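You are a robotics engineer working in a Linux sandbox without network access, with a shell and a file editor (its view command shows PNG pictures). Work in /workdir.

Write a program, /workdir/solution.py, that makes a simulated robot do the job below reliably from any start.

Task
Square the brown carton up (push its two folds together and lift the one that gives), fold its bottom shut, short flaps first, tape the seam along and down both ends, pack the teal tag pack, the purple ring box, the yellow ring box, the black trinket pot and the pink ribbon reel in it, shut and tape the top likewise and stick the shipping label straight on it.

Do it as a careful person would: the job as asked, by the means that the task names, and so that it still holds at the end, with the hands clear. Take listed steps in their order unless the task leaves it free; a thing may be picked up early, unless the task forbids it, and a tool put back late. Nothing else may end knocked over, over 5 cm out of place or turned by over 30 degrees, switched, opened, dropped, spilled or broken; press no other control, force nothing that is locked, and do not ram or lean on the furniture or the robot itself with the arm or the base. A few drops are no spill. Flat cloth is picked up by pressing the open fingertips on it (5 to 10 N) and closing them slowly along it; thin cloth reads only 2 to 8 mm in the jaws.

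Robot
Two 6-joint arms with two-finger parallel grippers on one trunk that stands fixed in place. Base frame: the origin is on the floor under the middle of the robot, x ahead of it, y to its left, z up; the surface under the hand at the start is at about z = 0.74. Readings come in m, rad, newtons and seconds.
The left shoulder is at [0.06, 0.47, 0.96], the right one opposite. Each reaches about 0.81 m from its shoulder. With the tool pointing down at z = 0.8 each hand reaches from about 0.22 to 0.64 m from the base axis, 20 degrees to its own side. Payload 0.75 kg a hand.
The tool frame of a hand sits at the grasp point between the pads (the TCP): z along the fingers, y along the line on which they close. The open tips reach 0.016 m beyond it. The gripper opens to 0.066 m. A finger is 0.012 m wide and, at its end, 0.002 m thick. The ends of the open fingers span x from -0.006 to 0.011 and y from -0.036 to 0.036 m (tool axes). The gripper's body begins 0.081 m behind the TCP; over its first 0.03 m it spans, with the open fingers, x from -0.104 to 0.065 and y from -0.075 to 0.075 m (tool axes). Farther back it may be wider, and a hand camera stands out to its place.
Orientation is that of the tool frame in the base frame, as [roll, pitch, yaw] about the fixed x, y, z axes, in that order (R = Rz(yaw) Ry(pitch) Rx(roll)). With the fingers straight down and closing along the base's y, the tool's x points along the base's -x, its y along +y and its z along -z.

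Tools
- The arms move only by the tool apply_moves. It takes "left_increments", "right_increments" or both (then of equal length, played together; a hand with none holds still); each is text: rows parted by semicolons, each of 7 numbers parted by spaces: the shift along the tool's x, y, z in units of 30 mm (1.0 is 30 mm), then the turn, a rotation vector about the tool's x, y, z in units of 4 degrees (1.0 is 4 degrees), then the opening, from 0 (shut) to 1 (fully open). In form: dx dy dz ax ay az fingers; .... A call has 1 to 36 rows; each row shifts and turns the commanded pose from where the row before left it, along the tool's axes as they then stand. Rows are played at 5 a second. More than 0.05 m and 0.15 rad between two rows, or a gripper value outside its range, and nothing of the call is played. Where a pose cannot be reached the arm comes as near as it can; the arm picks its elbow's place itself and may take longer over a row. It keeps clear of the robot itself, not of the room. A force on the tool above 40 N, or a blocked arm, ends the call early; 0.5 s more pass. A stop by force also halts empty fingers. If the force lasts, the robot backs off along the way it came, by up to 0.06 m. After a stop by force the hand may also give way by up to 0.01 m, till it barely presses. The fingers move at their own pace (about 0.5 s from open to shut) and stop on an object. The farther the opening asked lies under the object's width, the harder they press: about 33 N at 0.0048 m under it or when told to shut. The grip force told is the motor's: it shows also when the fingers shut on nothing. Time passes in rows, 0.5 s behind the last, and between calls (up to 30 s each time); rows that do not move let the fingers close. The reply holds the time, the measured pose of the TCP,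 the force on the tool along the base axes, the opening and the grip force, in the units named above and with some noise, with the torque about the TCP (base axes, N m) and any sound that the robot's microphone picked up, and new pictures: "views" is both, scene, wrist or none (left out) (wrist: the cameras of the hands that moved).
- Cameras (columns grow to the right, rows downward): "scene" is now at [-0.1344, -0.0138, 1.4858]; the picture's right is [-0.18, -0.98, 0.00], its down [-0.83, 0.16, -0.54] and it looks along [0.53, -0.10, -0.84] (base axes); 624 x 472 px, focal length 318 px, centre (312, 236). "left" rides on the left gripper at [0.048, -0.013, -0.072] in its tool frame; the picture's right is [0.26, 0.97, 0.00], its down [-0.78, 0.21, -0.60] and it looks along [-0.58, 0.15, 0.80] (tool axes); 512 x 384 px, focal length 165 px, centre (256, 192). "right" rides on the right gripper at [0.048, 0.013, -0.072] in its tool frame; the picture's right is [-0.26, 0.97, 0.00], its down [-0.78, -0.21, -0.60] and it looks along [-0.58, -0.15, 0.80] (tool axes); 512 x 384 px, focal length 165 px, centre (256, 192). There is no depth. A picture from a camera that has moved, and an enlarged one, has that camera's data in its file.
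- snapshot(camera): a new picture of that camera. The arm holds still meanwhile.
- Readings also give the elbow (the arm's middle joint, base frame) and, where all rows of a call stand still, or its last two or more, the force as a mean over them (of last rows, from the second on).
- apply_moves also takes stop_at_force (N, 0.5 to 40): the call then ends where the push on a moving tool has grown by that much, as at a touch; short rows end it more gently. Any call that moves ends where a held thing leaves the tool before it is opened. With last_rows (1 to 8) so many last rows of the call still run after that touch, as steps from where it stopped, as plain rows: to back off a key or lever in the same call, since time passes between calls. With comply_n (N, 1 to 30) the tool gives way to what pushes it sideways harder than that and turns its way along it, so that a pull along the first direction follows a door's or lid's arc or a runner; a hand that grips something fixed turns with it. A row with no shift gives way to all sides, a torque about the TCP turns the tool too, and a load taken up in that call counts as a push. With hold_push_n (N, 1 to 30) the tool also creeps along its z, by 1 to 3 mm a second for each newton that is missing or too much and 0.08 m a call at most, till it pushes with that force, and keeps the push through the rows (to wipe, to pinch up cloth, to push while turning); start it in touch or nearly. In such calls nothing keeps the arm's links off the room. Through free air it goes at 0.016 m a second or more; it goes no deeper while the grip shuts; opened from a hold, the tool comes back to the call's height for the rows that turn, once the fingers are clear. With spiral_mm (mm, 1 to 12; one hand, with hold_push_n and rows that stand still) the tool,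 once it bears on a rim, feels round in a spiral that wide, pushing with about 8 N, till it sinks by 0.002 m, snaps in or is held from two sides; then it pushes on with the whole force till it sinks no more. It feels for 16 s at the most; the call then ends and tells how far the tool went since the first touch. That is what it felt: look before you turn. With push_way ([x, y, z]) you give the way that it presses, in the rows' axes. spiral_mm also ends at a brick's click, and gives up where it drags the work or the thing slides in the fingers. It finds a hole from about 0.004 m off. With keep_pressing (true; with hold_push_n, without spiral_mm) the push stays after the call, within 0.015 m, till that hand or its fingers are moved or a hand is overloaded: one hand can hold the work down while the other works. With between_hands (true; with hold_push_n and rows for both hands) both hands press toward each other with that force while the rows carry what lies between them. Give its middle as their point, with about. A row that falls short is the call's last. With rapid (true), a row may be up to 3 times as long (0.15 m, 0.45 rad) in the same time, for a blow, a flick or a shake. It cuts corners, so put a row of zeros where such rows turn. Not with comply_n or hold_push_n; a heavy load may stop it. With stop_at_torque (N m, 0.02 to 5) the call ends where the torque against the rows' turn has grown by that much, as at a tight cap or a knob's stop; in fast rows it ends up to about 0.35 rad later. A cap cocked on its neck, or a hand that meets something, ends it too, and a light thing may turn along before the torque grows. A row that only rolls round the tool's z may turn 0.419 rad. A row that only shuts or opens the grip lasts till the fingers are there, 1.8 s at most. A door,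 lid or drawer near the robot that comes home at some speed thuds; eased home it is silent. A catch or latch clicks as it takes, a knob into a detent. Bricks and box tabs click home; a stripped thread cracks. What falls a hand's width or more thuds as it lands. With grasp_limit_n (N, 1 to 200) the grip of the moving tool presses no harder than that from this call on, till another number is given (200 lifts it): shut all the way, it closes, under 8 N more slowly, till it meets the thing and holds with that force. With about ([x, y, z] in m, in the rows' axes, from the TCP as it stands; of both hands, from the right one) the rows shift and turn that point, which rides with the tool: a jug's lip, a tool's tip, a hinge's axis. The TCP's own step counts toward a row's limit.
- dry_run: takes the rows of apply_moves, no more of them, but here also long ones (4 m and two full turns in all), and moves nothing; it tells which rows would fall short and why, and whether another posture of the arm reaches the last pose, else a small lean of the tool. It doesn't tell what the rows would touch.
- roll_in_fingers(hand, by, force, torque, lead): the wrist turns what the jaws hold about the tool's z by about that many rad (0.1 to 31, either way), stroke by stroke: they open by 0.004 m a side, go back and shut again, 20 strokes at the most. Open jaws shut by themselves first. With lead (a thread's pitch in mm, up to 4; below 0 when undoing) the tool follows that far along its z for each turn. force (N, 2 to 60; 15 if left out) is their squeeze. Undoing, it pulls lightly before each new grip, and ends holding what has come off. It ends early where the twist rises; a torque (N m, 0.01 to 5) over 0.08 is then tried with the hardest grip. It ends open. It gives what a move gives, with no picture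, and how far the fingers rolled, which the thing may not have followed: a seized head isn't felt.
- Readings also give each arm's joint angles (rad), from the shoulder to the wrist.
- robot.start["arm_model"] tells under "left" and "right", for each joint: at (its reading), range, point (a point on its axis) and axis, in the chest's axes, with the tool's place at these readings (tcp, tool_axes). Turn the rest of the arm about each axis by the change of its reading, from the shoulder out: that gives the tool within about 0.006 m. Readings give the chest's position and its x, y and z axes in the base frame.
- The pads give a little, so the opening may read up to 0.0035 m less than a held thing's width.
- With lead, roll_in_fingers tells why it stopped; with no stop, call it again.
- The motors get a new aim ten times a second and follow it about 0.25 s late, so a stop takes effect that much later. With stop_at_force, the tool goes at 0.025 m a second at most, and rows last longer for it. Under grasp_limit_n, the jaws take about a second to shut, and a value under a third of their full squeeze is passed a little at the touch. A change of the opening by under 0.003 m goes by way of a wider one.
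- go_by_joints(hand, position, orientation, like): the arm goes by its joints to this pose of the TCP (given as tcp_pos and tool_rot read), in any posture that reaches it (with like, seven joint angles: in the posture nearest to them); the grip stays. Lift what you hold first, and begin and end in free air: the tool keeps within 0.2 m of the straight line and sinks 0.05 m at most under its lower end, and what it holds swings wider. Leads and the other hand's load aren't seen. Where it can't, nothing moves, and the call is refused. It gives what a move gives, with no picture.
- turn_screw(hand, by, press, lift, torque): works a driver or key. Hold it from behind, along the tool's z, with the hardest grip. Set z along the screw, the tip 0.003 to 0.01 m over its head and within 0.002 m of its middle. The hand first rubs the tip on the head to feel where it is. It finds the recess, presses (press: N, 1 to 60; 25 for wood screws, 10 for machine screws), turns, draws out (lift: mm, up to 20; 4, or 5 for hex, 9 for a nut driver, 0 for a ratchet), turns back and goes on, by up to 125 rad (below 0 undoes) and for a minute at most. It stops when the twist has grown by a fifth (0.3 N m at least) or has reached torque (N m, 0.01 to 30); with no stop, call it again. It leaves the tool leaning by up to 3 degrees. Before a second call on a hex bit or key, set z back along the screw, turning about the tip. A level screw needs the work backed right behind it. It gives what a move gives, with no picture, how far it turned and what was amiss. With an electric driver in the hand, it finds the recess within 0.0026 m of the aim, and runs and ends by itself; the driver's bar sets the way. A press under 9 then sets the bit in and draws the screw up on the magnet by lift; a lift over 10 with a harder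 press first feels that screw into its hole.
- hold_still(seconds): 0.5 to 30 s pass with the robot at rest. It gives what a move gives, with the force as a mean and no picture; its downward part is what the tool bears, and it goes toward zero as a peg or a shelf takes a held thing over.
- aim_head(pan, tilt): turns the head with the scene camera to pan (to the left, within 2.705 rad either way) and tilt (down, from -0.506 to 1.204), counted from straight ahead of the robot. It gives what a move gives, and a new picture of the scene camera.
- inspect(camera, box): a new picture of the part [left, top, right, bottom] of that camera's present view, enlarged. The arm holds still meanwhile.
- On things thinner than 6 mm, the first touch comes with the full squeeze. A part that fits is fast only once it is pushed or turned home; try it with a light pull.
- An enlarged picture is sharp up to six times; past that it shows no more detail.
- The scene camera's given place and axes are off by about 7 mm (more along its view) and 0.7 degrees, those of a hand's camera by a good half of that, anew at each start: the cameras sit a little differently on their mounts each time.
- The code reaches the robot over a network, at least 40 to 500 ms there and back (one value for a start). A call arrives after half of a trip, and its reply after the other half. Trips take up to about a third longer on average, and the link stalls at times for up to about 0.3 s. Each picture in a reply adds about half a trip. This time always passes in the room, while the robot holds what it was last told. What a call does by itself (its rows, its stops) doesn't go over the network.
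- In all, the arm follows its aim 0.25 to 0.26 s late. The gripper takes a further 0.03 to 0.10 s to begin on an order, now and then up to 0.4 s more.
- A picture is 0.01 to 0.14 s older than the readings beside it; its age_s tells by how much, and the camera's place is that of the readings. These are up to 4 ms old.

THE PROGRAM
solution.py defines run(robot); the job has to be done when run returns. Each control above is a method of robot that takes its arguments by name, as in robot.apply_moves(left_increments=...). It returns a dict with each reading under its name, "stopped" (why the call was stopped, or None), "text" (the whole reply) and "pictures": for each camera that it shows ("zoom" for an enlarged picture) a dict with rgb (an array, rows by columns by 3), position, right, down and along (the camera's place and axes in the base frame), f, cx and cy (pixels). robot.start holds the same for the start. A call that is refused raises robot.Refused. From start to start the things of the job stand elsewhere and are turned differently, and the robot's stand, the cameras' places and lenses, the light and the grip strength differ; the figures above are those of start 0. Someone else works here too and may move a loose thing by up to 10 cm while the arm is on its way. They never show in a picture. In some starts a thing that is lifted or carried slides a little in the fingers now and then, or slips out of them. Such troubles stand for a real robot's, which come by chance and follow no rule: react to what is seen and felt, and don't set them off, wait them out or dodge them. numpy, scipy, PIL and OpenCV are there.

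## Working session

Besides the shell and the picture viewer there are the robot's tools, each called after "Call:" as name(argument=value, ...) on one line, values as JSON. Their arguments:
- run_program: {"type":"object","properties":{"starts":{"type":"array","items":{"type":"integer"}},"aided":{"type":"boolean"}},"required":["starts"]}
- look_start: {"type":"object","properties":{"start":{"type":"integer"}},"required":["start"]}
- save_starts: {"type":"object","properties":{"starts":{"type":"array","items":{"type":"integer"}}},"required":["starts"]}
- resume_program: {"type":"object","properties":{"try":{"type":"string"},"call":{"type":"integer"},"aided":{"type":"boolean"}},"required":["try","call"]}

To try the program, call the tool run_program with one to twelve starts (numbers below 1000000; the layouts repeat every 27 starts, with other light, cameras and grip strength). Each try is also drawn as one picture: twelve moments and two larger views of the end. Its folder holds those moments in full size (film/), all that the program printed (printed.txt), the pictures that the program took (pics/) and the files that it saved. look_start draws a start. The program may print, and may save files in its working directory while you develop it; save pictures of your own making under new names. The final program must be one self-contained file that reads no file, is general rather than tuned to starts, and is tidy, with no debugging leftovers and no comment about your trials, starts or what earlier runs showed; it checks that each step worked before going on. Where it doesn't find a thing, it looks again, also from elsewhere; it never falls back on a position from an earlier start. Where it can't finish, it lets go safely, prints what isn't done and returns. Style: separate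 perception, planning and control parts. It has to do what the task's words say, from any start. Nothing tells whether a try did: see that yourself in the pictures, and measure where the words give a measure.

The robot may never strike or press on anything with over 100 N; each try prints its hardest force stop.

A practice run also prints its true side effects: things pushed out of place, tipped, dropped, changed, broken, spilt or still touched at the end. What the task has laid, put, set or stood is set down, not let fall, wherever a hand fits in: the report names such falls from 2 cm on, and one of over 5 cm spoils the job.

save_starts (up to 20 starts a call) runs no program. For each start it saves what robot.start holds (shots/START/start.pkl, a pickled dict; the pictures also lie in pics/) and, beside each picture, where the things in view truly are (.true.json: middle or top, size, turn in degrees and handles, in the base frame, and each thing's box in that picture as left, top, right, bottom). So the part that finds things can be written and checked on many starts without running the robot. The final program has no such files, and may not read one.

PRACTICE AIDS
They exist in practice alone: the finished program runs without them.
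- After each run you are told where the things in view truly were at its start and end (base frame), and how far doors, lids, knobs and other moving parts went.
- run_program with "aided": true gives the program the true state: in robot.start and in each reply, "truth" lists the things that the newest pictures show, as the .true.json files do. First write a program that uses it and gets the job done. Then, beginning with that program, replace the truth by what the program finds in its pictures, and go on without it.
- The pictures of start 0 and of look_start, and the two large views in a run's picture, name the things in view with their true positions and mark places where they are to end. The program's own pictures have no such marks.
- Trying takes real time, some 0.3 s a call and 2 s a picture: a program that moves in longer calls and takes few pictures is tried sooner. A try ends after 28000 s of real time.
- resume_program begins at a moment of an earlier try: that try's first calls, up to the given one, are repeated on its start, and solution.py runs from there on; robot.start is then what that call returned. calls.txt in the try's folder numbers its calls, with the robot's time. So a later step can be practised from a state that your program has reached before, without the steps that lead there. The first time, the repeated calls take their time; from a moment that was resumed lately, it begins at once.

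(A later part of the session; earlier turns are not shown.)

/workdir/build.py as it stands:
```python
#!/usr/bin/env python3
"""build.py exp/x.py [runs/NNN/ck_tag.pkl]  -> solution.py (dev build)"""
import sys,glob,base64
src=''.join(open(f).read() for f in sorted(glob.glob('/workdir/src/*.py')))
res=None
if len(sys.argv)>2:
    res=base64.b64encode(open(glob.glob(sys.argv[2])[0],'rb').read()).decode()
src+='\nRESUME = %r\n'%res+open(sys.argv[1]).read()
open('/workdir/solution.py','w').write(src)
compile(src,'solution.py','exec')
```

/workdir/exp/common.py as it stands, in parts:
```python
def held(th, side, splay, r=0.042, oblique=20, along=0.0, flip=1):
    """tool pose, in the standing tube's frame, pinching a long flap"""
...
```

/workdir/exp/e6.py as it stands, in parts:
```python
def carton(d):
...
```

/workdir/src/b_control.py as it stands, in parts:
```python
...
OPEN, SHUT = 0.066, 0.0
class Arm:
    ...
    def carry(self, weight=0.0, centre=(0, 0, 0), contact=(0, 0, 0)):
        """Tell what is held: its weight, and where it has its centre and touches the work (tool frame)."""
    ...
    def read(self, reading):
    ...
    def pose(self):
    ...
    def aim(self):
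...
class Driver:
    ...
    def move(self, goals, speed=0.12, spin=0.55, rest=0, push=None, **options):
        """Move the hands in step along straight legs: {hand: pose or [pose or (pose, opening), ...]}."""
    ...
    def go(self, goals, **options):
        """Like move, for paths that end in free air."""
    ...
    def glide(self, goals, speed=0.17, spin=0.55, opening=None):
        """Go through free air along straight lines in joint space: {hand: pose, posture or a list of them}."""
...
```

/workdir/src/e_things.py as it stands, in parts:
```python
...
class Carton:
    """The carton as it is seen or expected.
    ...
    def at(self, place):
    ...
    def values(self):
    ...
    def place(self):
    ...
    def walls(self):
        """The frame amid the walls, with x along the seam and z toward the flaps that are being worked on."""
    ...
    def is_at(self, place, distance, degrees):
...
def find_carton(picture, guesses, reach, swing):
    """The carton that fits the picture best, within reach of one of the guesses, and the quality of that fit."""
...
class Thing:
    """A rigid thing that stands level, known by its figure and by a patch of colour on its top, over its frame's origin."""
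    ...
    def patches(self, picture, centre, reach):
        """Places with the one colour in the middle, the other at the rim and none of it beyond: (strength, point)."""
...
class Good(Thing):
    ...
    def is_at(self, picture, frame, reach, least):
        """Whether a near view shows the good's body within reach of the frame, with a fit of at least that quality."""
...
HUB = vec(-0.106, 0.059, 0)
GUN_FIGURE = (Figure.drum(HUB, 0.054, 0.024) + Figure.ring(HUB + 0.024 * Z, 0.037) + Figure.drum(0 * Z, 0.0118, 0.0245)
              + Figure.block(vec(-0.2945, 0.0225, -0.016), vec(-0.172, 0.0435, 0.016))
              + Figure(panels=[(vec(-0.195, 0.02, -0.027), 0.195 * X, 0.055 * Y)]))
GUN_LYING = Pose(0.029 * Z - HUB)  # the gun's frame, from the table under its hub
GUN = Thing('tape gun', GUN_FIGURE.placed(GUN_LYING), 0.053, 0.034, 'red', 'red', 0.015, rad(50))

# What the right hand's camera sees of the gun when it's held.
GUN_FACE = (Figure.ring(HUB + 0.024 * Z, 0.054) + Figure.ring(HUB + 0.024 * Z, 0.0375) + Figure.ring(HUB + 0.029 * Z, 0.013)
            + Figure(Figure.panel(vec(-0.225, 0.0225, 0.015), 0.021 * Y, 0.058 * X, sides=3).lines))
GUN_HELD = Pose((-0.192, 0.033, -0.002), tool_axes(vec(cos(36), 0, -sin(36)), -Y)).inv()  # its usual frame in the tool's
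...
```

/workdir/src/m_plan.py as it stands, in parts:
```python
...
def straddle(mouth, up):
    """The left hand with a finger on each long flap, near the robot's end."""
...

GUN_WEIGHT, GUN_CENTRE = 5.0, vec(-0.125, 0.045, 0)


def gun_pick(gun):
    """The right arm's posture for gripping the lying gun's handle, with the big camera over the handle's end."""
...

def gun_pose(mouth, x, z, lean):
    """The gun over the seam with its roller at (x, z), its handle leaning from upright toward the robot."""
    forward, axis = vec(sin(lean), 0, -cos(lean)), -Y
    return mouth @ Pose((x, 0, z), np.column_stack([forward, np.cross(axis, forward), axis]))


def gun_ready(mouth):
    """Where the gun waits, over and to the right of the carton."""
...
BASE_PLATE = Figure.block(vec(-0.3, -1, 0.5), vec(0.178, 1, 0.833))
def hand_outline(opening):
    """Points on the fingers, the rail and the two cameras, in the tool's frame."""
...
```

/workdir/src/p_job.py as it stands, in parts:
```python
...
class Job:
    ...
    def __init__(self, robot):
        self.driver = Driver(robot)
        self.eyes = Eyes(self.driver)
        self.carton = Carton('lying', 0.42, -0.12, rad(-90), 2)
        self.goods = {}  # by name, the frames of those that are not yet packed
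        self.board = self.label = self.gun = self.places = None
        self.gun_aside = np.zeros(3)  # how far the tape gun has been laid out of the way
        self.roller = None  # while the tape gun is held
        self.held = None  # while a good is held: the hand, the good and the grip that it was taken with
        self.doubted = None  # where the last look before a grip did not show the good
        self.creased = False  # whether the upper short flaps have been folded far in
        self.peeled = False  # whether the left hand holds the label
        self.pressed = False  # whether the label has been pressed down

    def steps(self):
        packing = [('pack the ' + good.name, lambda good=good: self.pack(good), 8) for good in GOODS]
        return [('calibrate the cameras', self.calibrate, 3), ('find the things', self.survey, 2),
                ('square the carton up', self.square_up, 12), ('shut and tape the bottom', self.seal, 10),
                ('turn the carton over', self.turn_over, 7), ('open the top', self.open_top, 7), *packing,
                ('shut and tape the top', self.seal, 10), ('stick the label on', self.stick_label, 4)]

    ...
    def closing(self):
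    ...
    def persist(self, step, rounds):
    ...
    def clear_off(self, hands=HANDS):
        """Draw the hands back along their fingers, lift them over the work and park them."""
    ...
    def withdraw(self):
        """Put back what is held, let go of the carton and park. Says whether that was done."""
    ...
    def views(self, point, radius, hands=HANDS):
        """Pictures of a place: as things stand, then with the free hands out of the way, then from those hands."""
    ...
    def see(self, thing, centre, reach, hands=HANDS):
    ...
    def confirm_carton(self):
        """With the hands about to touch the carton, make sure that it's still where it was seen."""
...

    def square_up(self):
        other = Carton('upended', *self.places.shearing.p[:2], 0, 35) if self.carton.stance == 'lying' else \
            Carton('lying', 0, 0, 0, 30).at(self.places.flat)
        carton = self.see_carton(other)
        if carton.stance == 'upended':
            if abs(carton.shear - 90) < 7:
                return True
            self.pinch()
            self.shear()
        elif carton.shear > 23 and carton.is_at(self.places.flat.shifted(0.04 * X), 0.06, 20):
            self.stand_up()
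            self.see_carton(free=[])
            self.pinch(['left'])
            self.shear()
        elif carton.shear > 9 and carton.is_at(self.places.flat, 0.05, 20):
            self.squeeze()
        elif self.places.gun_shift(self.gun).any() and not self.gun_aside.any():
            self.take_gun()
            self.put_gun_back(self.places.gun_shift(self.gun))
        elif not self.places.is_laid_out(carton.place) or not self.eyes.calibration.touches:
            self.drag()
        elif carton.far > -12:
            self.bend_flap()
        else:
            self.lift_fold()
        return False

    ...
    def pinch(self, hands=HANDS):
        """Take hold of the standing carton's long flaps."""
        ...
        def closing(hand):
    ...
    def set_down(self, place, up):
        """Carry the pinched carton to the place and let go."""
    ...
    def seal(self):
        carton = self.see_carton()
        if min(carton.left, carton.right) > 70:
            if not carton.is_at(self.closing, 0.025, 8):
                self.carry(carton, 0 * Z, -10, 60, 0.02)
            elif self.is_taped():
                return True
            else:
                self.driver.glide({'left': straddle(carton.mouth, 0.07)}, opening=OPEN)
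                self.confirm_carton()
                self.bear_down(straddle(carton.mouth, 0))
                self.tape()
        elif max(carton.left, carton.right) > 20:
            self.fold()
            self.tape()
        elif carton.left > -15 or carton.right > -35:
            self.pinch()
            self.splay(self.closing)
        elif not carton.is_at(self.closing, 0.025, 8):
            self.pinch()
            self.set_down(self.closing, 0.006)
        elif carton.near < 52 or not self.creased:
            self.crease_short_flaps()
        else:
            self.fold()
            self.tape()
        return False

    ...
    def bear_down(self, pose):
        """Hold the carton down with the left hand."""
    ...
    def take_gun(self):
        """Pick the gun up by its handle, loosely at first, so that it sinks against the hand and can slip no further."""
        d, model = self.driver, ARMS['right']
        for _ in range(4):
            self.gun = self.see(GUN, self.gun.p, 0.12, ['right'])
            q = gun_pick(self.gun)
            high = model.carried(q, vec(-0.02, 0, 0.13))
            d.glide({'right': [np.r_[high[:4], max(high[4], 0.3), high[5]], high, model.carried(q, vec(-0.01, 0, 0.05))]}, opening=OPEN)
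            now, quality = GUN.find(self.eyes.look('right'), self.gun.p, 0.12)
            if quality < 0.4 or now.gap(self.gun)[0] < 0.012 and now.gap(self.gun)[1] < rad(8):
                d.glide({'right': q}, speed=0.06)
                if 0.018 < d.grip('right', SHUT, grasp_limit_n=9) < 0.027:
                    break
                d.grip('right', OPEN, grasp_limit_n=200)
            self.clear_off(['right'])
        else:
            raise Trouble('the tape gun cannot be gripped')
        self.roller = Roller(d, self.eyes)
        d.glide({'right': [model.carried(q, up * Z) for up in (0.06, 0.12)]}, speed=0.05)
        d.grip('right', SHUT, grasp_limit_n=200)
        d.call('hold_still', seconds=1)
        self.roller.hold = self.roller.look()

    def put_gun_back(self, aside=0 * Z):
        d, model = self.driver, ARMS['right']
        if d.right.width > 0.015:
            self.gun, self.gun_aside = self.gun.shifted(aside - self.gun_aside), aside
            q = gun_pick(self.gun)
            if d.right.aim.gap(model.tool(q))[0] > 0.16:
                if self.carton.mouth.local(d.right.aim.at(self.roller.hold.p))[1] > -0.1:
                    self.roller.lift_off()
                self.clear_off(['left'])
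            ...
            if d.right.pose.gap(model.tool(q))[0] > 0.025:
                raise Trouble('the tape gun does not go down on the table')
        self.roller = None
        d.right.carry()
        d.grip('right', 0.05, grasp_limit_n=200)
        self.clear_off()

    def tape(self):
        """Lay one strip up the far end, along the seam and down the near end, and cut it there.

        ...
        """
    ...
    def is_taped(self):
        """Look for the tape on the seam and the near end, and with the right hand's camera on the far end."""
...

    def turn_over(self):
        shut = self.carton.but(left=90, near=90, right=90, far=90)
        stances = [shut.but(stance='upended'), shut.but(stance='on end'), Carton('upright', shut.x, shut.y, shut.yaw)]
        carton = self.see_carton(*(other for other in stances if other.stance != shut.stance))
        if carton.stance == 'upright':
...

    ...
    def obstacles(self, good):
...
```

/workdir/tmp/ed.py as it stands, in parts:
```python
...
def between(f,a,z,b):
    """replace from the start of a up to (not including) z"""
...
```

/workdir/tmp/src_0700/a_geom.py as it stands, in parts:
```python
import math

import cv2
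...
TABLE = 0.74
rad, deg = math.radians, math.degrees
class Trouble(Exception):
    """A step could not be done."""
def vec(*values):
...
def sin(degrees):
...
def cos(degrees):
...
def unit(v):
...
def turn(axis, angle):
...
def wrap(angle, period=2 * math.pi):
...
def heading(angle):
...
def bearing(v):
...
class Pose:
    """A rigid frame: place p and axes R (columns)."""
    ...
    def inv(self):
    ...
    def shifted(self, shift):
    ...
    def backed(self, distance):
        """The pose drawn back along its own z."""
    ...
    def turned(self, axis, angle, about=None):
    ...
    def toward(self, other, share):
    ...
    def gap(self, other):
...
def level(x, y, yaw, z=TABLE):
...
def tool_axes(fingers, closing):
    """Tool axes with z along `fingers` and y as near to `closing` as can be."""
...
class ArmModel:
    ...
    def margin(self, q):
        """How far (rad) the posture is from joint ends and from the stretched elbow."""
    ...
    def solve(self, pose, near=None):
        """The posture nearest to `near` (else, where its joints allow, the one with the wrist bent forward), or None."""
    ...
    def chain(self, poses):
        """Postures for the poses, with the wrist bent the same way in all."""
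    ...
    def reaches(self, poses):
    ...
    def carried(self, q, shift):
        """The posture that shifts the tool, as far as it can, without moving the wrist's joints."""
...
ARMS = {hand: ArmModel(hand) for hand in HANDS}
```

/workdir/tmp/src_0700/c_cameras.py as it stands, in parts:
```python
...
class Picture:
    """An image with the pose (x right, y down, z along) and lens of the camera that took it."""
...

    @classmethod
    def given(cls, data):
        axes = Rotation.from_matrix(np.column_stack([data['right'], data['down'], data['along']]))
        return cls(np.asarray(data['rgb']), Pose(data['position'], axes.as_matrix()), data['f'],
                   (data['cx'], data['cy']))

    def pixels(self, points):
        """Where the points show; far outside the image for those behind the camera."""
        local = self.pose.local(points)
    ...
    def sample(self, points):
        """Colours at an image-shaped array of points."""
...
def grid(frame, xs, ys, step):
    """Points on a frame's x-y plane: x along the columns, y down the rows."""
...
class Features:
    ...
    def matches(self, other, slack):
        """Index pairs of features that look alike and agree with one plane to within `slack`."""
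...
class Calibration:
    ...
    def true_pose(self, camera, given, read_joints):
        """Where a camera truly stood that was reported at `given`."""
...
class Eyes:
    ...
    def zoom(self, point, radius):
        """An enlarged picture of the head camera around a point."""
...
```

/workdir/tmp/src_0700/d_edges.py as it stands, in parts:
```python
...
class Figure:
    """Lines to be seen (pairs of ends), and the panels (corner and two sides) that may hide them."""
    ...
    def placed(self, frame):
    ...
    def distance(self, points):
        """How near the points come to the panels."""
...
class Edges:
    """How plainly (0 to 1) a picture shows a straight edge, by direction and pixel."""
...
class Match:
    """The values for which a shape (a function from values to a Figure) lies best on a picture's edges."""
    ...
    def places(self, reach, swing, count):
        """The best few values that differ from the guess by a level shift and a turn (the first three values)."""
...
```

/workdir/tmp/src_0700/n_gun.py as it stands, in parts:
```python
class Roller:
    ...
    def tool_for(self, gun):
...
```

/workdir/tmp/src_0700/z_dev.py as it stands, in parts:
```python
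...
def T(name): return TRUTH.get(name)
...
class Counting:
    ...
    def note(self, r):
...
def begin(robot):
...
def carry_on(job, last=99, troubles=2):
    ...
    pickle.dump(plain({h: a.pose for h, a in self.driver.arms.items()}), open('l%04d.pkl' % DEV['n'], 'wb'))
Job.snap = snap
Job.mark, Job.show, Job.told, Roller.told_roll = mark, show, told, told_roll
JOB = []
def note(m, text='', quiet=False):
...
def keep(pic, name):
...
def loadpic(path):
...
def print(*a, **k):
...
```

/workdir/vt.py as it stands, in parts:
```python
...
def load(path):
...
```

View /workdir/tmp/m.png

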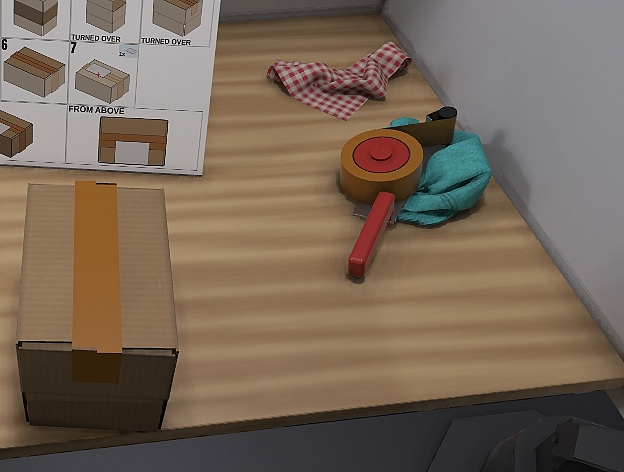

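```bash
cd /workdir
cat tmp/from_ck.py | head -30; grep -E "^  tape \[" runs/082_start9/log.txt | head -3
./py <<'EOF'
import json
from PIL import Image
st=ck('082_start9/ck_0536end')
cal=st['eyes']['calibration']; gains=st['eyes']['gains']
for n in (580,582):
    j=json.load(open('runs/082_start9/pics/%d_zoom.json'%n)); j['rgb']=np.array(Image.open('runs/082_start9/pics/%d_zoom.png'%n).convert('RGB'))
    p=Picture.given(j); p=Picture(p.rgb,cal.true_pose('scene',p.pose,None),p.f,p.centre,gains['scene']); keep(p,'tmp/gun_%d'%n)
p=loadpic('tmp/gun_580.pic')
pts=grid(level(0,0,0,TABLE+0.053),(0.52,0.9),(-0.55,-0.25),0.0005)
im=p.sample(pts).copy()
for k in range(0,760,40): cv2.line(im,(k,0),(k,600),(255,255,255),1) if k%200==0 else None
for k in range(0,600,200): cv2.line(im,(0,k),(760,k),(255,255,255),1)
cv2.imwrite('tmp/m.png',im[...,::-1])
EOF
```

```text
import sys; sys.path.insert(0,'/workdir')
from dry import *
def job_at(path):
    job=Job(FakeRobot()); restore(job,pickle.load(open('/workdir/runs/'+path+'.pkl','rb'))); DEV['pics']=False
    return job
class Stop(Exception): pass
def watch(job,n=1,verbose=True):
    d=job.driver; c=[0]
    def play(paths,free=(),**o):
        N=max(map(len,paths.values()))
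        for k in range(N):
            out=[]
            for h,p in paths.items():
                a=d.arms[h]; a.posture,a.opening,a.push=p[min(k,len(p)-1)]; a.read_joints=a.posture-a.offsets
                O=outline(a.opening); v,i=near(job.carton.figure,a.aim.at(O)); out.append('%s %s %s %3d %s'%(h[0],np.degrees(a.posture).round().astype(int),a.aim.p.round(3),v*1000,part_of(O[i])))
            if verbose and (k%2==0 or k==N-1): sys.stdout.write('%d %s\n'%(k,' | '.join(out)))
        c[0]+=1
        if c[0]>=n: raise Stop()
    d.play=play
  tape [ 0.534 -0.431  0.74 ] -2 q0.55 c0.41 err [2. 4.]
  tape [ 0.534 -0.431  0.74 ] -2 q0.56 c0.42 
  tape [ 0.534 -0.43   0.74 ] -1 q0.57 c0.34 err [1. 5.]
```

View /workdir/tmp/m.png

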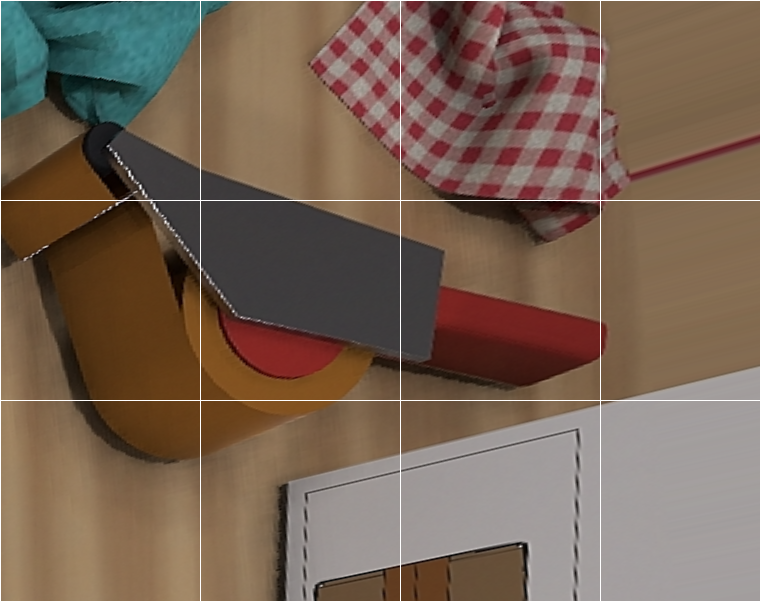

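```bash
cd /workdir && python3 - <<'EOF'
import sys; sys.path.insert(0,'tmp'); from ed import *
sub('D',"""    @classmethod
    def ring(cls, centre, radius):
        ends = [centre + radius * heading(angle) for angle in np.linspace(0, 2 * math.pi, 25)]
        return cls(list(zip(ends, ends[1:])))
""","""    @classmethod
    def loop(cls, corners):
        return cls(list(zip(corners, np.roll(corners, -1, 0))))

    @classmethod
    def ring(cls, centre, radius):
        return cls.loop([centre + radius * heading(rad(angle)) for angle in range(0, 360, 15)])
""")
sub('E',"\n\n# What the right hand's camera sees of the gun when it's held.",'''
HANDLE = vec(-0.24, 0.033, 0)
GUN_PLATE = Figure.loop([(x, y, -0.029) for x, y in ((-0.003, -0.005), (-0.19, 0.02), (-0.19, 0.075), (-0.084, 0.07))])


def fallen_gun(picture, centre, reach):
    """The frame of the tape gun where it has fallen, on either side and perhaps with one end propped up, and the fit's quality."""
    edges, whole = Edges(picture), GUN_FIGURE + GUN_PLATE + Figure.ring(HUB - 0.024 * Z, 0.037)

    def resting(values):
        frame = level(*values[:3]) @ Pose(R=turn(Y, values[3]) @ turn(X, values[4])) @ Pose(-HANDLE)
        return frame.shifted((TABLE - frame.at(whole.lines)[..., 2].min()) * Z)

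    results = [(0, None, 0.0)]
    for _, point in Thing('handle', None, 0, 0.012, 'red', 'red', 0, 0).patches(picture, vec(*centre[:2], TABLE + 0.035), reach):
        for roll in (0, math.pi):
            match = Match(edges, lambda values: whole.placed(resting(values)), (*point[:2], 0, 0, roll), (0.1, 0.1, 4, 0.2, 0.2))
            match.solve(match.places(0.06, math.pi, 3), {3: np.arange(-0.3, 0.31, 0.05), 4: roll + np.arange(-0.3, 0.31, 0.05)})
            results.append((match.score, resting(match.values), match.quality))
            note(match, quiet=True); print('  fallen', point[:2].round(2), match.values.round(2), round(match.score), round(match.quality, 2))  # DEV
    return max(results, key=lambda result: result[0])[1:]


# What the right hand's camera sees of the gun when it's held.''')
EOF
rm -f v0*.jpg; time ./py <<'EOF'
for f in ('tmp/gun_580.pic','tmp/gun_582.pic','runs/083_start9/wide.pic','runs/082_start9/p0510.pic'):
    p=loadpic(f); F,q=fallen_gun(p,vec(0.55,-0.42,0),0.35); print(f,F,F and F.R[:,0].round(2),q)
EOF
ls v0*.jpg
```

```text
  fallen [ 0.68 -0.38] [ 0.76 -0.44 -1.57 -0.   -0.04] 3 0.25
  fallen [ 0.68 -0.38] [ 0.6  -0.42 -2.    0.02  2.93] 4 0.26
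  fallen [ 0.83 -0.39] [ 0.85 -0.43 -2.6   0.08 -0.08] 8 0.27
  fallen [ 0.83 -0.39] [ 0.79 -0.4  -2.98 -0.07  3.12] 46 0.46
  fallen [ 0.78 -0.4 ] [ 0.83 -0.43 -1.83 -0.03 -0.1 ] 4 0.26
  fallen [ 0.78 -0.4 ] [ 0.79 -0.4  -2.98 -0.07  3.12] 41 0.45
tmp/gun_580.pic [ 0.562 -0.47   0.777] pointing [-0.08  0.01 -1.  ] [-0.98 -0.16  0.07] 0.46357966999461475
  fallen [ 0.68 -0.38] [ 0.73 -0.42 -1.36  0.35 -0.14] 5 0.26
  fallen [ 0.68 -0.38] [ 0.61 -0.44 -2.02 -0.08  2.76] 9 0.28
  fallen [ 0.83 -0.39] [ 0.85 -0.42 -1.97 -0.07  0.02] 13 0.3
  fallen [ 0.83 -0.39] [ 0.79 -0.4  -2.98 -0.07  3.12] 54 0.5
  fallen [ 0.78 -0.4 ] [ 0.82 -0.43 -1.79  0.06 -0.15] 10 0.28
  fallen [ 0.78 -0.4 ] [ 0.79 -0.4  -2.98 -0.07  3.12] 50 0.5
tmp/gun_582.pic [ 0.562 -0.47   0.777] pointing [-0.08  0.01 -1.  ] [-0.98 -0.16  0.07] 0.5045939089993599
  fallen [ 0.52 -0.52] [ 0.48 -0.49 -0.67  0.   -0.07] 24 0.35
  fallen [ 0.52 -0.52] [ 0.56 -0.47  1.57 -0.04  3.43] 23 0.35
  fallen [ 0.44 -0.45] [ 0.46 -0.48 -0.64 -0.12 -0.24] 66 0.5
  fallen [ 0.44 -0.45] [ 0.47 -0.4   1.41  0.06  3.17] 15 0.3
  fallen [ 0.49 -0.5 ] [ 0.48 -0.49 -0.67  0.   -0.07] 24 0.35
  fallen [ 0.49 -0.5 ] [ 0.54 -0.45  1.39  0.03  3.36] 20 0.33
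runs/083_start9/wide.pic [ 0.631 -0.647  0.809] pointing [0.05 0.26 0.96] [ 0.8  -0.59  0.12] 0.4976583981104177
  fallen [ 0.68 -0.38] [ 0.61 -0.38 -1.92  0.02 -0.23] 8 0.31
  fallen [ 0.68 -0.38] [ 0.68 -0.34  1.53 -0.06  3.1 ] 3 0.25
runs/082_start9/p0510.pic [ 0.5   -0.593  0.787] pointing [ 0.21 -0.1   0.97] [-0.34 -0.94 -0.02] 0.3097093273050374
v0000_1.jpg
v0000_10.jpg
v0000_11.jpg
v0000_12.jpg
v0000_13.jpg
v0000_14.jpg
v0000_15.jpg
v0000_16.jpg
v0000_17.jpg
v0000_18.jpg
v0000_19.jpg
v0000_2.jpg
v0000_20.jpg
v0000_3.jpg
v0000_4.jpg
v0000_5.jpg
v0000_6.jpg
v0000_7.jpg
v0000_8.jpg
v0000_9.jpg
real	0m32.616s
user	0m32.449s
sys	0m0.291s
```

```bash
cd /workdir && python3 mont.py tmp/m.png 2 1.0 v0000_4.jpg v0000_15.jpg; rm -f v0*.jpg
```

```text
(no output)
```

View /workdir/tmp/m.png

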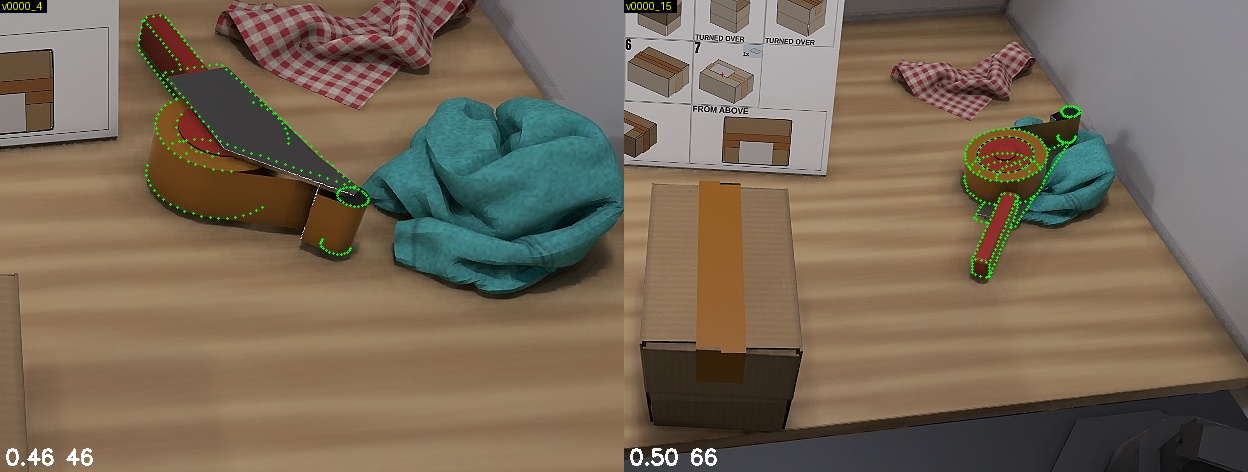

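```bash
cd /workdir && python3 - <<'EOF'
import sys; sys.path.insert(0,'tmp'); from ed import *
between('E',"HANDLE = vec(-0.24","# What the right hand's camera sees",'''HANDLE = Thing('handle', None, 0, 0.012, 'red', 'red', 0, 0)
HANDLE_MIDDLE = vec(-0.24, 0.033, 0)
GUN_WHOLE = (GUN_FIGURE + Figure.ring(HUB - 0.024 * Z, 0.037)
             + Figure.loop([(x, y, -0.029) for x, y in ((-0.003, -0.005), (-0.05, 0.004), (-0.19, 0.02), (-0.19, 0.075), (-0.084, 0.07))])
             + Figure(panels=[(HUB + vec(-0.04, -0.04, z), 0.08 * X, 0.08 * Y) for z in (-0.024, 0.024)]))


def fallen_gun(picture, centre, reach):
    """The frame of the tape gun where it has fallen, on either side and perhaps propped up, and the fit's quality."""
    def resting(values):
        frame = level(*values[:3]) @ Pose(R=turn(Y, values[3]) @ turn(X, values[4])) @ Pose(-HANDLE_MIDDLE)
        return frame.shifted((TABLE - frame.at(GUN_WHOLE.lines)[..., 2].min()) * Z)

    edges, results, tilts = Edges(picture), [(0, None, 0.0)], np.arange(-0.3, 0.31, 0.05)
    for _, point in HANDLE.patches(picture, vec(*centre[:2], TABLE + 0.035), reach):
        for roll in (0, math.pi):
            match = Match(edges, lambda values: GUN_WHOLE.placed(resting(values)), (*point[:2], 0, 0, roll), (0.1, 0.1, 4, 0.2, 0.2))
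            match.solve(match.places(0.06, math.pi, 3), {3: tilts, 4: roll + tilts})
            results.append((match.score, resting(match.values), match.quality))
            note(match, quiet=match.quality < 0.4); print('  fallen', point[:2].round(2), match.values.round(2), round(match.score), round(match.quality, 2))  # DEV
    return max(results, key=lambda result: result[0])[1:]


''')
sub('M',"def gun_pose(mouth, x, z, lean):",'''def gun_fetch(gun, home, obstacles):
    """How the right hand takes the fallen gun by the handle's end, lets it hang and lays it on its plate at home.

    The gun pivots in the fingers meanwhile. Returns the first posture and the poses, of which the second is the grip.
    """
    model, goal, end = ARMS['right'], home @ GUN_LYING, HANDLE_MIDDLE - 0.015 * X
    across, body = unit(gun.R[:, 1] * (1, 1, 0)), GUN_WHOLE.placed(gun)
    spot = np.maximum(gun.at(end), (-1, -1, TABLE + 0.022))
    out = (gun.at(end * Y) - model.shoulder) * (1, 1, 0)
    top = vec(*(model.shoulder + unit(out) * np.clip(np.linalg.norm(out), 0.3, 0.48))[:2], TABLE + 0.3)
    swing = wrap(bearing(goal.R[:, 1]) - bearing(across))

    def laying(slope, side):
        point = goal.turned(goal.R[:, 1], rad(slope), goal.at(0.005, 0, -0.029)).at(end) - min(0.07, 0.002 * slope) * goal.R[:, 0]
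        return Pose(point, turn(goal.R[:, 1], -rad(min(35, slope))) @ tool_axes(-Z, side * goal.R[:, 1]))

    options = []
    for side, lean, yaw in itertools.product((1, -1), range(-50, 51, 10), (swing, swing - math.copysign(2 * math.pi, swing))):
        hanging = Pose(top, tool_axes(-Z, side * across))
        grip, ready = Pose(spot, turn(across, rad(lean)) @ hanging.R), laying(95, side).shifted(0.03 * Z)
        poses = [grip.backed(0.08), grip]
        poses += [Pose(spot + (top - spot) * (1 - cos(a), 1 - cos(a), sin(a)), grip.toward(hanging, a / 90).R) for a in (15, 30, 50, 70, 90)]
        poses += [Pose(top + (vec(min(0.52, ready.p[0]), ready.p[1], top[2]) - top) * share, turn(Z, yaw * share) @ hanging.R)
                  for share in np.linspace(0.125, 1, 8)]
        poses += [ready, *(laying(slope, side) for slope in (95, 80, 65, 50, 35, 20, 8, 0))]
        points = grip.at(hand_outline(OPEN))
        room = min(obstacles.distance(points), points[:, 2].min() - TABLE + 0.005, body.distance(points))
        postures = model.chain(poses)
        if room > 0.003 and model.reaches(poses):
            bend = min(abs(q[4]) for q in postures)
            options.append((min(room, 0.01) + 0.05 * min(bend, 0.3) - 0.0001 * abs(lean) - 0.0005 * abs(yaw), postures[0], poses))
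    if not options:
        raise Trouble('the tape gun lies out of reach')
    return max(options, key=lambda option: option[0])[1:]


def gun_pose(mouth, x, z, lean):''')
sub('A',"import math\n","import itertools\nimport math\n")
sub('P',"        self.roller = None  # while the tape gun is held\n","        self.gun_stowed = True  # False from going for the tape gun until it's laid back\n        self.roller = None  # while the tape gun is held\n")
sub('P',"""('turn the carton over', self.turn_over, 7), ('open the top', self.open_top, 7), *packing,
                ('shut and tape the top', self.seal, 10), ('stick the label on', self.stick_label, 4)]""","""('turn the carton over', self.turn_over, 10), ('open the top', self.open_top, 7), *packing,
                ('shut and tape the top', self.seal, 12), ('stick the label on', self.stick_label, 5),
                ('put the tape gun back', self.stow_gun, 4)]""")
sub('P',"self.seal, 10),","self.seal, 12),")
sub('P',"    def square_up(self):\n","    def square_up(self):\n        if not self.stow_gun():\n            return False\n")
sub('P',"    def turn_over(self):\n","    def turn_over(self):\n        if not self.stow_gun():\n            return False\n")
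between('P',"        if min(carton.left, carton.right) > 70:","        elif max(carton.left, carton.right) > 20:",'''        shut, placed = min(carton.left, carton.right) > 70, carton.is_at(self.closing, 0.025, 8)
        if shut and placed and self.is_taped():
            return True
        if not self.stow_gun():
            return False
        if shut and not placed:
            self.carry(carton, 0 * Z, -10, 60, 0.02)
        elif shut:
            self.driver.glide({'left': straddle(carton.mouth, 0.07)}, opening=OPEN)
            self.confirm_carton()
            self.bear_down(straddle(carton.mouth, 0))
            self.tape()
''')
sub('P',"""        elif not carton.is_at(self.closing, 0.025, 8):
            self.pinch()
            self.set_down(self.closing, 0.006)
        elif carton.near < 52""","""        elif not placed:
            self.pinch()
            self.set_down(self.closing, 0.006)
        elif carton.near < 52""")
sub('P',"""        for _ in range(4):
            self.gun = self.see(GUN, self.gun.p, 0.12, ['right'])
            q = gun_pick(self.gun)
""","""        self.gun_stowed = False
        for _ in range(4):
            seen = self.see(GUN, self.gun.p, 0.12, ['right'])
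            self.gun, q = seen, gun_pick(seen)
""")
sub('P',"""            q = gun_pick(self.gun)
            if d.right.aim.gap""","""            q = gun_pick(self.gun @ Pose(-GUN_CREEP * X))
            if d.right.aim.gap""")
sub('P',"""                raise Trouble('the tape gun does not go down on the table')
""","""                raise Trouble('the tape gun does not go down on the table')
            self.gun_stowed = d.right.width > 0.015
""")
sub('M',"GUN_WEIGHT, GUN_CENTRE = 5.0, vec(-0.125, 0.045, 0)\n","GUN_WEIGHT, GUN_CENTRE = 5.0, vec(-0.125, 0.045, 0)\nGUN_CREEP = 0.007  # how far it slides forward in the fingers between being lifted and laid down\n")
sub('P',"    def tape(self):\n",'''    def stow_gun(self):
        """If the tape gun has been dropped, lay it back in its place. Says whether it's there already."""
        if self.gun_stowed:
            return True
        d, home, gun = self.driver, self.gun.shifted(-self.gun_aside), self.see_fallen_gun()
        self.gun, self.gun_aside = home, np.zeros(3)
        shift, angle = (gun @ GUN_LYING.inv()).gap(home)
        print('  stow', round(shift, 3), round(deg(angle)), T('red tape gun'))  # DEV
        self.gun_stowed = shift < 0.025 and angle < rad(12)
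        if not self.gun_stowed:
            q, poses = gun_fetch(gun, home, BASE_PLATE + self.carton.figure)
            d.glide({'right': [ARMS['right'].carried(q, 0.1 * Z), q]}, opening=OPEN)
            d.go({'right': poses[1]}, speed=0.06)
            if not 0.018 < d.grip('right', SHUT, grasp_limit_n=10) < 0.027:
                raise Trouble('the tape gun is not in the fingers')
            self.fetching(poses)  # DEV
            d.move({'right': poses[2:]}, speed=0.08, rest=1)
            d.grip('right', OPEN, grasp_limit_n=200)
            self.clear_off(['right'])
        return self.gun_stowed

    def see_fallen_gun(self):
        centre = vec(0.52, -0.4, TABLE)
        for picture in self.views(centre, 0.36):
            gun, quality = fallen_gun(picture, centre, 0.4)
            if quality > 0.36:
                handle = gun.at(HANDLE_MIDDLE)
                gun, quality = fallen_gun(self.eyes.zoom(gun.at(HUB), 0.22), handle, 0.07)
                if quality > 0.42:
                    return gun
        raise Trouble('the tape gun is not to be seen')

    def tape(self):
''')
sub('Z',"Job.snap = snap\n","Job.snap = snap\nJob.fetching = lambda self, poses: None\n")
EOF
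time ./py <<'EOF'
DEV['pics']=False
guns=[]
for f in ('tmp/gun_582.pic','runs/083_start9/wide.pic'):
    p=loadpic(f); F,q=fallen_gun(p,vec(0.52,-0.4,0),0.4); print(f,F,q); guns.append(F)
import time
c=Carton('upended',0.365,-0.1,0,90,90,90,90,90)
def tst(F,home):
    t=time.time()
    try: q,poses=gun_fetch(F,home,BASE_PLATE+c.figure)
    except Trouble as e: return None
    Q=ARMS['right'].chain(poses); return 'lean %.0f minq4 %.2f margin %.2f t%.1f'%(deg(math.acos(-poses[1].R[2,2])),min(abs(q[4]) for q in Q),min(ARMS['right'].margin(q) for q in Q),time.time()-t)
for F in guns:
    for home in (level(.534,-.43,0),level(.58,-.6,0.1),level(.46,-.4,-0.1)): print(tst(F,home))
rng=np.random.default_rng(0); home=level(.534,-.47,0)
for k in range(24):
    x,y,yaw,fl=rng.uniform(.33,.68),rng.uniform(-.6,-.3),rng.uniform(-3.14,3.14),rng.integers(2)
    F=level(x,y,yaw)@Pose((0,0,.029),turn(X,math.pi*fl))@Pose(-HUB)
    print('%.2f %.2f %4.0f %d'%(x,y,deg(yaw),fl),F.at(HANDLE_MIDDLE).round(2),tst(F,home))
EOF
```

```text
  fallen [ 0.68 -0.38] [ 0.59 -0.37 -1.86  0.09 -0.29] 9 0.28
  fallen [ 0.68 -0.38] [ 0.6  -0.43 -1.98  0.02  2.99] 10 0.29
  fallen [ 0.83 -0.39] [ 0.85 -0.42 -1.95 -0.06  0.02] 11 0.29
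  fallen [ 0.83 -0.39] [ 0.8  -0.4  -2.93 -0.02  3.13] 41 0.44
  fallen [ 0.77 -0.4 ] [ 0.82 -0.43 -1.83  0.04 -0.17] 9 0.28
  fallen [ 0.77 -0.4 ] [ 0.79 -0.4  -2.98 -0.08  3.12] 48 0.49
tmp/gun_582.pic [ 0.562 -0.471  0.778] pointing [-0.08  0.01 -1.  ] 0.48985166149014003
  fallen [ 0.52 -0.52] [ 0.48 -0.49 -0.67  0.   -0.07] 29 0.39
  fallen [ 0.52 -0.52] [ 0.52 -0.47  1.41 -0.    3.25] 13 0.3
  fallen [ 0.44 -0.46] [ 0.48 -0.49 -0.67 -0.   -0.07] 28 0.39
  fallen [ 0.44 -0.46] [ 0.47 -0.4   1.42  0.06  3.16] 15 0.31
  fallen [ 0.46 -0.48] [ 0.48 -0.49 -0.67  0.   -0.08] 29 0.39
  fallen [ 0.46 -0.48] [ 0.53 -0.47  1.33  0.14  3.35] 17 0.32
runs/083_start9/wide.pic [ 0.645 -0.663  0.774] pointing [0.05 0.06 1.  ] 0.3909789070817108
None
None
None
lean 0 minq4 0.29 margin 0.42 t0.8
lean 0 minq4 0.58 margin 0.41 t1.0
lean 0 minq4 0.42 margin 0.29 t1.0
0.55 -0.52 -165 0 [ 0.68 -0.46  0.77] None
0.61 -0.33   38 0 [ 0.53 -0.43  0.77] lean 0 minq4 0.29 margin 0.42 t0.7
0.59 -0.44  157 0 [ 0.72 -0.47  0.77] None
0.33 -0.34 -168 1 [ 0.47 -0.34  0.77] lean 0 minq4 0.29 margin 0.46 t0.7
0.59 -0.55  131 0 [ 0.69 -0.63  0.77] None
0.43 -0.47 -170 1 [ 0.57 -0.47  0.77] lean 0 minq4 0.29 margin 0.33 t0.7
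0.37 -0.40   53 0 [ 0.31 -0.52  0.77] lean 0 minq4 0.29 margin 0.46 t0.9
0.46 -0.30  173 1 [ 0.59 -0.34  0.77] lean 0 minq4 0.29 margin 0.19 t0.8
0.57 -0.40   68 1 [ 0.5  -0.52  0.77] lean 0 minq4 0.29 margin 0.42 t1.3
0.38 -0.38    9 0 [ 0.25 -0.43  0.77] lean 10 minq4 0.29 margin 0.38 t0.7
0.44 -0.45  140 0 [ 0.56 -0.52  0.77] lean 0 minq4 0.29 margin 0.34 t0.8
0.46 -0.43  -64 1 [ 0.42 -0.3   0.77] lean 20 minq4 0.29 margin 0.45 t1.0
0.54 -0.50  -39 0 [ 0.42 -0.43  0.77] lean 0 minq4 0.29 margin 0.42 t0.8
0.41 -0.41 -150 1 [ 0.54 -0.37  0.77] lean 0 minq4 0.29 margin 0.40 t0.6
0.62 -0.36  -94 1 [ 0.66 -0.23  0.77] None
0.35 -0.50 -126 1 [ 0.45 -0.41  0.77] lean 0 minq4 0.29 margin 0.46 t1.1
0.49 -0.36  -97 1 [ 0.53 -0.23  0.77] lean 10 minq4 0.29 margin 0.35 t0.6
0.47 -0.54 -147 0 [ 0.57 -0.45  0.77] lean 0 minq4 0.29 margin 0.27 t0.8
0.53 -0.51   62 1 [ 0.45 -0.62  0.77] lean 0 minq4 0.29 margin 0.42 t0.8
0.66 -0.49 -142 0 [ 0.75 -0.39  0.77] None
0.55 -0.32  -21 0 [ 0.42 -0.3   0.77] lean 0 minq4 0.29 margin 0.42 t1.0
0.50 -0.47   43 1 [ 0.39 -0.55  0.77] lean 0 minq4 0.29 margin 0.34 t1.2
0.68 -0.32  -14 1 [ 0.55 -0.26  0.77] lean 0 minq4 0.29 margin 0.22 t0.8
0.50 -0.44  103 1 [ 0.51 -0.58  0.77] lean 0 minq4 0.29 margin 0.46 t1.1
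real	0m47.937s
user	0m47.585s
sys	0m0.424s
```

```bash
cd /workdir && python3 - <<'EOF'
import sys; sys.path.insert(0,'tmp'); from ed import *
between('E',"    def resting(values):","    edges, results, tilts",'''    def resting(values):
        frame = level(*values[:3], TABLE + 0.029) @ Pose(R=turn(Y, values[3]) @ turn(X, values[4])) @ Pose(-HANDLE_MIDDLE)
        ray = picture.pose.p - frame.at(HUB)
        return frame.shifted((TABLE - frame.at(GUN_WHOLE.lines)[..., 2].min()) * ray / ray[2])

''')
between('E',"    edges, results, tilts","    return max(results, key=lambda result: result[0])[1:]\n\n\n# What the right",'''    edges, matches = Edges(picture), []
    for _, point in HANDLE.patches(picture, vec(*centre[:2], TABLE + 0.035), reach):
        for roll in (0, math.pi):
            match = Match(edges, lambda values: GUN_WHOLE.placed(resting(values)), (*point[:2], 0, 0, roll), (0.1, 0.1, 4, 0.2, 0.2))
            matches.append(match.solve(match.places(0.06, math.pi, 2)))
    results = [(0, None, 0.0)]
    for match in sorted(matches, key=lambda match: match.score)[-2:]:
        flat, starts = match.values, [match.values]
        for tilts in itertools.product((-0.2, 0, 0.2), repeat=2):
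            match.guess = flat + (0, 0, 0, *tilts)
            starts += match.places(0.025, 0.15, 1)
        match.guess = flat
        match.solve(sorted(starts, key=match.rough)[-3:])
        results.append((match.score, resting(match.values), match.quality))
        note(match, quiet=match.quality < 0.3); print('  fallen', flat.round(2), match.values.round(2), round(match.score), round(match.quality, 2))  # DEV
''')
between('M',"def gun_fetch(gun, home, obstacles):","def gun_pose(mouth",'''def gun_fetch(gun, home, obstacles):
    """How the right hand takes the fallen gun by the handle's end, lets it hang and lays it on its plate at home.

    The gun pivots in the fingers meanwhile. Returns the first posture and the poses, of which the second is the grip.
    """
    model, end = ARMS['right'], HANDLE_MIDDLE - 0.015 * X
    across, obstacles = unit(gun.R[:, 1] * (1, 1, 0)), obstacles + GUN_WHOLE.placed(gun)
    spot = np.maximum(gun.at(end), (-1, -1, TABLE + 0.022))
    out = (gun.at(end * Y) - model.shoulder) * (1, 1, 0)
    top = vec(*(model.shoulder + unit(out) * np.clip(np.linalg.norm(out), 0.3, 0.48))[:2], TABLE + 0.3)

    def laying(goal, slope, side):
        point = goal.turned(goal.R[:, 1], rad(slope), goal.at(0.005, 0, -0.029)).at(end) - min(0.07, 0.002 * slope) * goal.R[:, 0]
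        return Pose(point, turn(goal.R[:, 1], -rad(min(35, slope))) @ tool_axes(-Z, side * goal.R[:, 1]))

    options = []
    for side, lean in itertools.product((1, -1), range(-50, 51, 10)):
        hanging = Pose(top, tool_axes(-Z, side * across))
        grip = Pose(spot, turn(across, rad(lean)) @ hanging.R)
        points = grip.at(hand_outline(OPEN))
        room = min(obstacles.distance(points), points[:, 2].min() - TABLE + 0.005)
        rise = [Pose(spot + (top - spot) * (1 - cos(a), 1 - cos(a), sin(a)), grip.toward(hanging, a / 90).R) for a in (15, 30, 50, 70, 90)]
        for askew, about in itertools.product((0, 25, -25), (-math.pi, math.pi)) if room > 0.003 else []:
            goal = home.turned(Z, rad(askew)) @ GUN_LYING
            yaw, ready = about + wrap(bearing(goal.R[:, 1]) - bearing(across) - about), laying(goal, 95, side).shifted(0.03 * Z)
            swing = [Pose(top + (vec(min(0.52, ready.p[0]), ready.p[1], top[2]) - top) * share, turn(Z, yaw * share) @ hanging.R)
                     for share in np.linspace(0.125, 1, 8)]
            poses = [grip.backed(0.08), grip, *rise, *swing, ready, *(laying(goal, slope, side) for slope in (95, 80, 65, 50, 35, 20, 8, 0))]
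            if model.reaches(poses):
                postures = model.chain(poses)
                bend = min(0.3, *(abs(q[4]) for q in postures))
                options.append((min(room, 0.01) + 0.05 * bend - 0.0001 * (abs(lean) + 3 * abs(askew) + 5 * abs(yaw)), postures[0], poses))
    if not options:
        raise Trouble('the tape gun lies out of reach')
    return max(options, key=lambda option: option[0])[1:]


''')
EOF
cat > tmp/t_fetch.py <<'EOF'
import time
c=Carton('upended',0.365,-0.1,0,90,90,90,90,90)
def tst(F,home):
    t=time.time()
    try: q,poses=gun_fetch(F,home,BASE_PLATE+c.figure)
    except Trouble as e: return None
    Q=ARMS['right'].chain(poses); return 'lean %.0f minq4 %.2f margin %.2f yaw %.0f t%.1f'%(deg(math.acos(-poses[1].R[2,2])),min(abs(q[4]) for q in Q),min(ARMS['right'].margin(q) for q in Q),deg(poses[-1].yaw),time.time()-t)
EOF
time ./py <<'EOF'
DEV['pics']=False
exec(open('tmp/t_fetch.py').read())
for f in ('tmp/gun_582.pic','runs/083_start9/wide.pic'):
    p=loadpic(f); F,q=fallen_gun(p,vec(0.52,-0.4,0),0.4); print(f,F,q)
home=level(.534,-.47,0)
for x in (.52,.56,.60):
  for yaw in (-165,180,157,131,-100):
    F=level(x,-.47,rad(yaw))@Pose((0,0,.029),turn(X,math.pi))@Pose(-HUB)
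    print('%.2f %4.0f'%(x,yaw),F.at(HANDLE_MIDDLE).round(2),tst(F,home))
EOF
```

```text
  fallen [ 0.8  -0.39 -2.92 -0.01  3.12] [ 0.78 -0.39 -2.98 -0.07  3.12] 53 0.5
  fallen [ 0.78 -0.39 -2.98 -0.08  3.12] [ 0.78 -0.39 -2.98 -0.07  3.12] 48 0.49
tmp/gun_582.pic [ 0.562 -0.471  0.778] pointing [-0.08  0.   -1.  ] 0.5032248306249667
  fallen [ 0.48 -0.49 -0.67 -0.02 -0.06] [ 0.46 -0.48 -0.64 -0.12 -0.25] 74 0.57
  fallen [ 0.48 -0.49 -0.67 -0.   -0.07] [ 0.46 -0.48 -0.64 -0.12 -0.25] 75 0.58
runs/083_start9/wide.pic [ 0.631 -0.647  0.809] pointing [0.05 0.27 0.96] 0.5752305725111517
0.52 -165 [ 0.66 -0.46  0.77] lean 10 minq4 0.29 margin 0.11 yaw 180 t0.5
0.52  180 [ 0.65 -0.5   0.77] lean 10 minq4 0.29 margin 0.12 yaw 180 t0.6
0.52  157 [ 0.63 -0.55  0.77] lean 10 minq4 0.29 margin 0.20 yaw 180 t0.5
0.52  131 [ 0.59 -0.59  0.77] lean 0 minq4 0.29 margin 0.23 yaw 180 t0.7
0.52 -100 [ 0.57 -0.34  0.77] lean 0 minq4 0.29 margin 0.31 yaw 180 t1.0
0.56 -165 [ 0.7  -0.46  0.77] lean 30 minq4 0.29 margin 0.17 yaw 180 t0.3
0.56  180 [ 0.69 -0.5   0.77] lean 30 minq4 0.29 margin 0.19 yaw 180 t0.4
0.56  157 [ 0.67 -0.55  0.77] lean 20 minq4 0.29 margin 0.15 yaw 180 t0.5
0.56  131 [ 0.63 -0.59  0.77] lean 10 minq4 0.29 margin 0.17 yaw 180 t0.5
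0.56 -100 [ 0.61 -0.34  0.77] lean 0 minq4 0.29 margin 0.16 yaw 180 t0.6
0.60 -165 [ 0.74 -0.46  0.77] None
0.60  180 [ 0.73 -0.5   0.77] None
0.60  157 [ 0.71 -0.55  0.77] None
0.60  131 [ 0.67 -0.59  0.77] lean 30 minq4 0.29 margin 0.17 yaw 180 t0.4
0.60 -100 [ 0.65 -0.34  0.77] None
real	0m21.174s
user	0m20.558s
sys	0m0.798s
```

```bash
cd /workdir && cat > exp/g2.py <<'EOF'

def gt():
    t = T('red tape gun')
    return t and 'c%s h%s yaw %.0f tilt %.0f' % (t['centre'], t['handles'][0], t['yaw'], t['tilt'])

def run(robot):
    job = begin(robot); d = job.driver; model = ARMS['right']
    carry_on(job, 1)
    rng = np.random.default_rng(int(1e4 * job.gun.p[0]))
    mouth = Carton('upended', 0, 0, 0).at(job.places.closing['upended']).mouth
    job.carton = find_carton(job.eyes.zoom(job.carton.walls.p, 0.3), [job.carton], 0.16, rad(45))[0]
    def fetching(poses):
        call = d.call
        def call2(n, **k):
            r = call(n, **k); a = d.right
            if n == 'apply_moves': print('   f#%d' % DEV['n'], a.pose.p.round(3), 'e', ((a.pose.p - a.aim.p) * 1000).round(), 'F', a.force.round(), 'w%.1f' % (a.width * 1000), gt())
            if a.opening > 0.03: del d.call, d.MAX_ROWS
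            return r
        d.call, d.MAX_ROWS = call2, 12
    job.fetching = fetching
    for k in range(2):
        try:
            job.take_gun()
            a, b = model.carried(gun_pick(job.gun), 0.17 * Z), model.solve(job.roller.tool_for(gun_ready(mouth)))
            d.glide({'right': [a, b]})
            share = rng.uniform(0.3, 1) if k == 0 else 1
            if share < 1: d.glide({'right': a + (b - a) * share})
            else: d.go({'right': job.roller.tool_for(gun_pose(mouth, rng.uniform(-0.1, 0.1), 0.03, rng.uniform(15, 35)).shifted(-0.17 * Y))})
            print('DROP', round(share, 2), gt())
            d.grip('right', 0.03); d.call('hold_still', seconds=2)
        except Trouble as e: print('T', e)
        job.withdraw()
        ok = job.persist(job.stow_gun, 3)
        print('STOWED' if ok else 'LOST', job.gun, gt())
        if not ok: break
EOF
./build.py exp/g2.py
```

```text
(no output)
```

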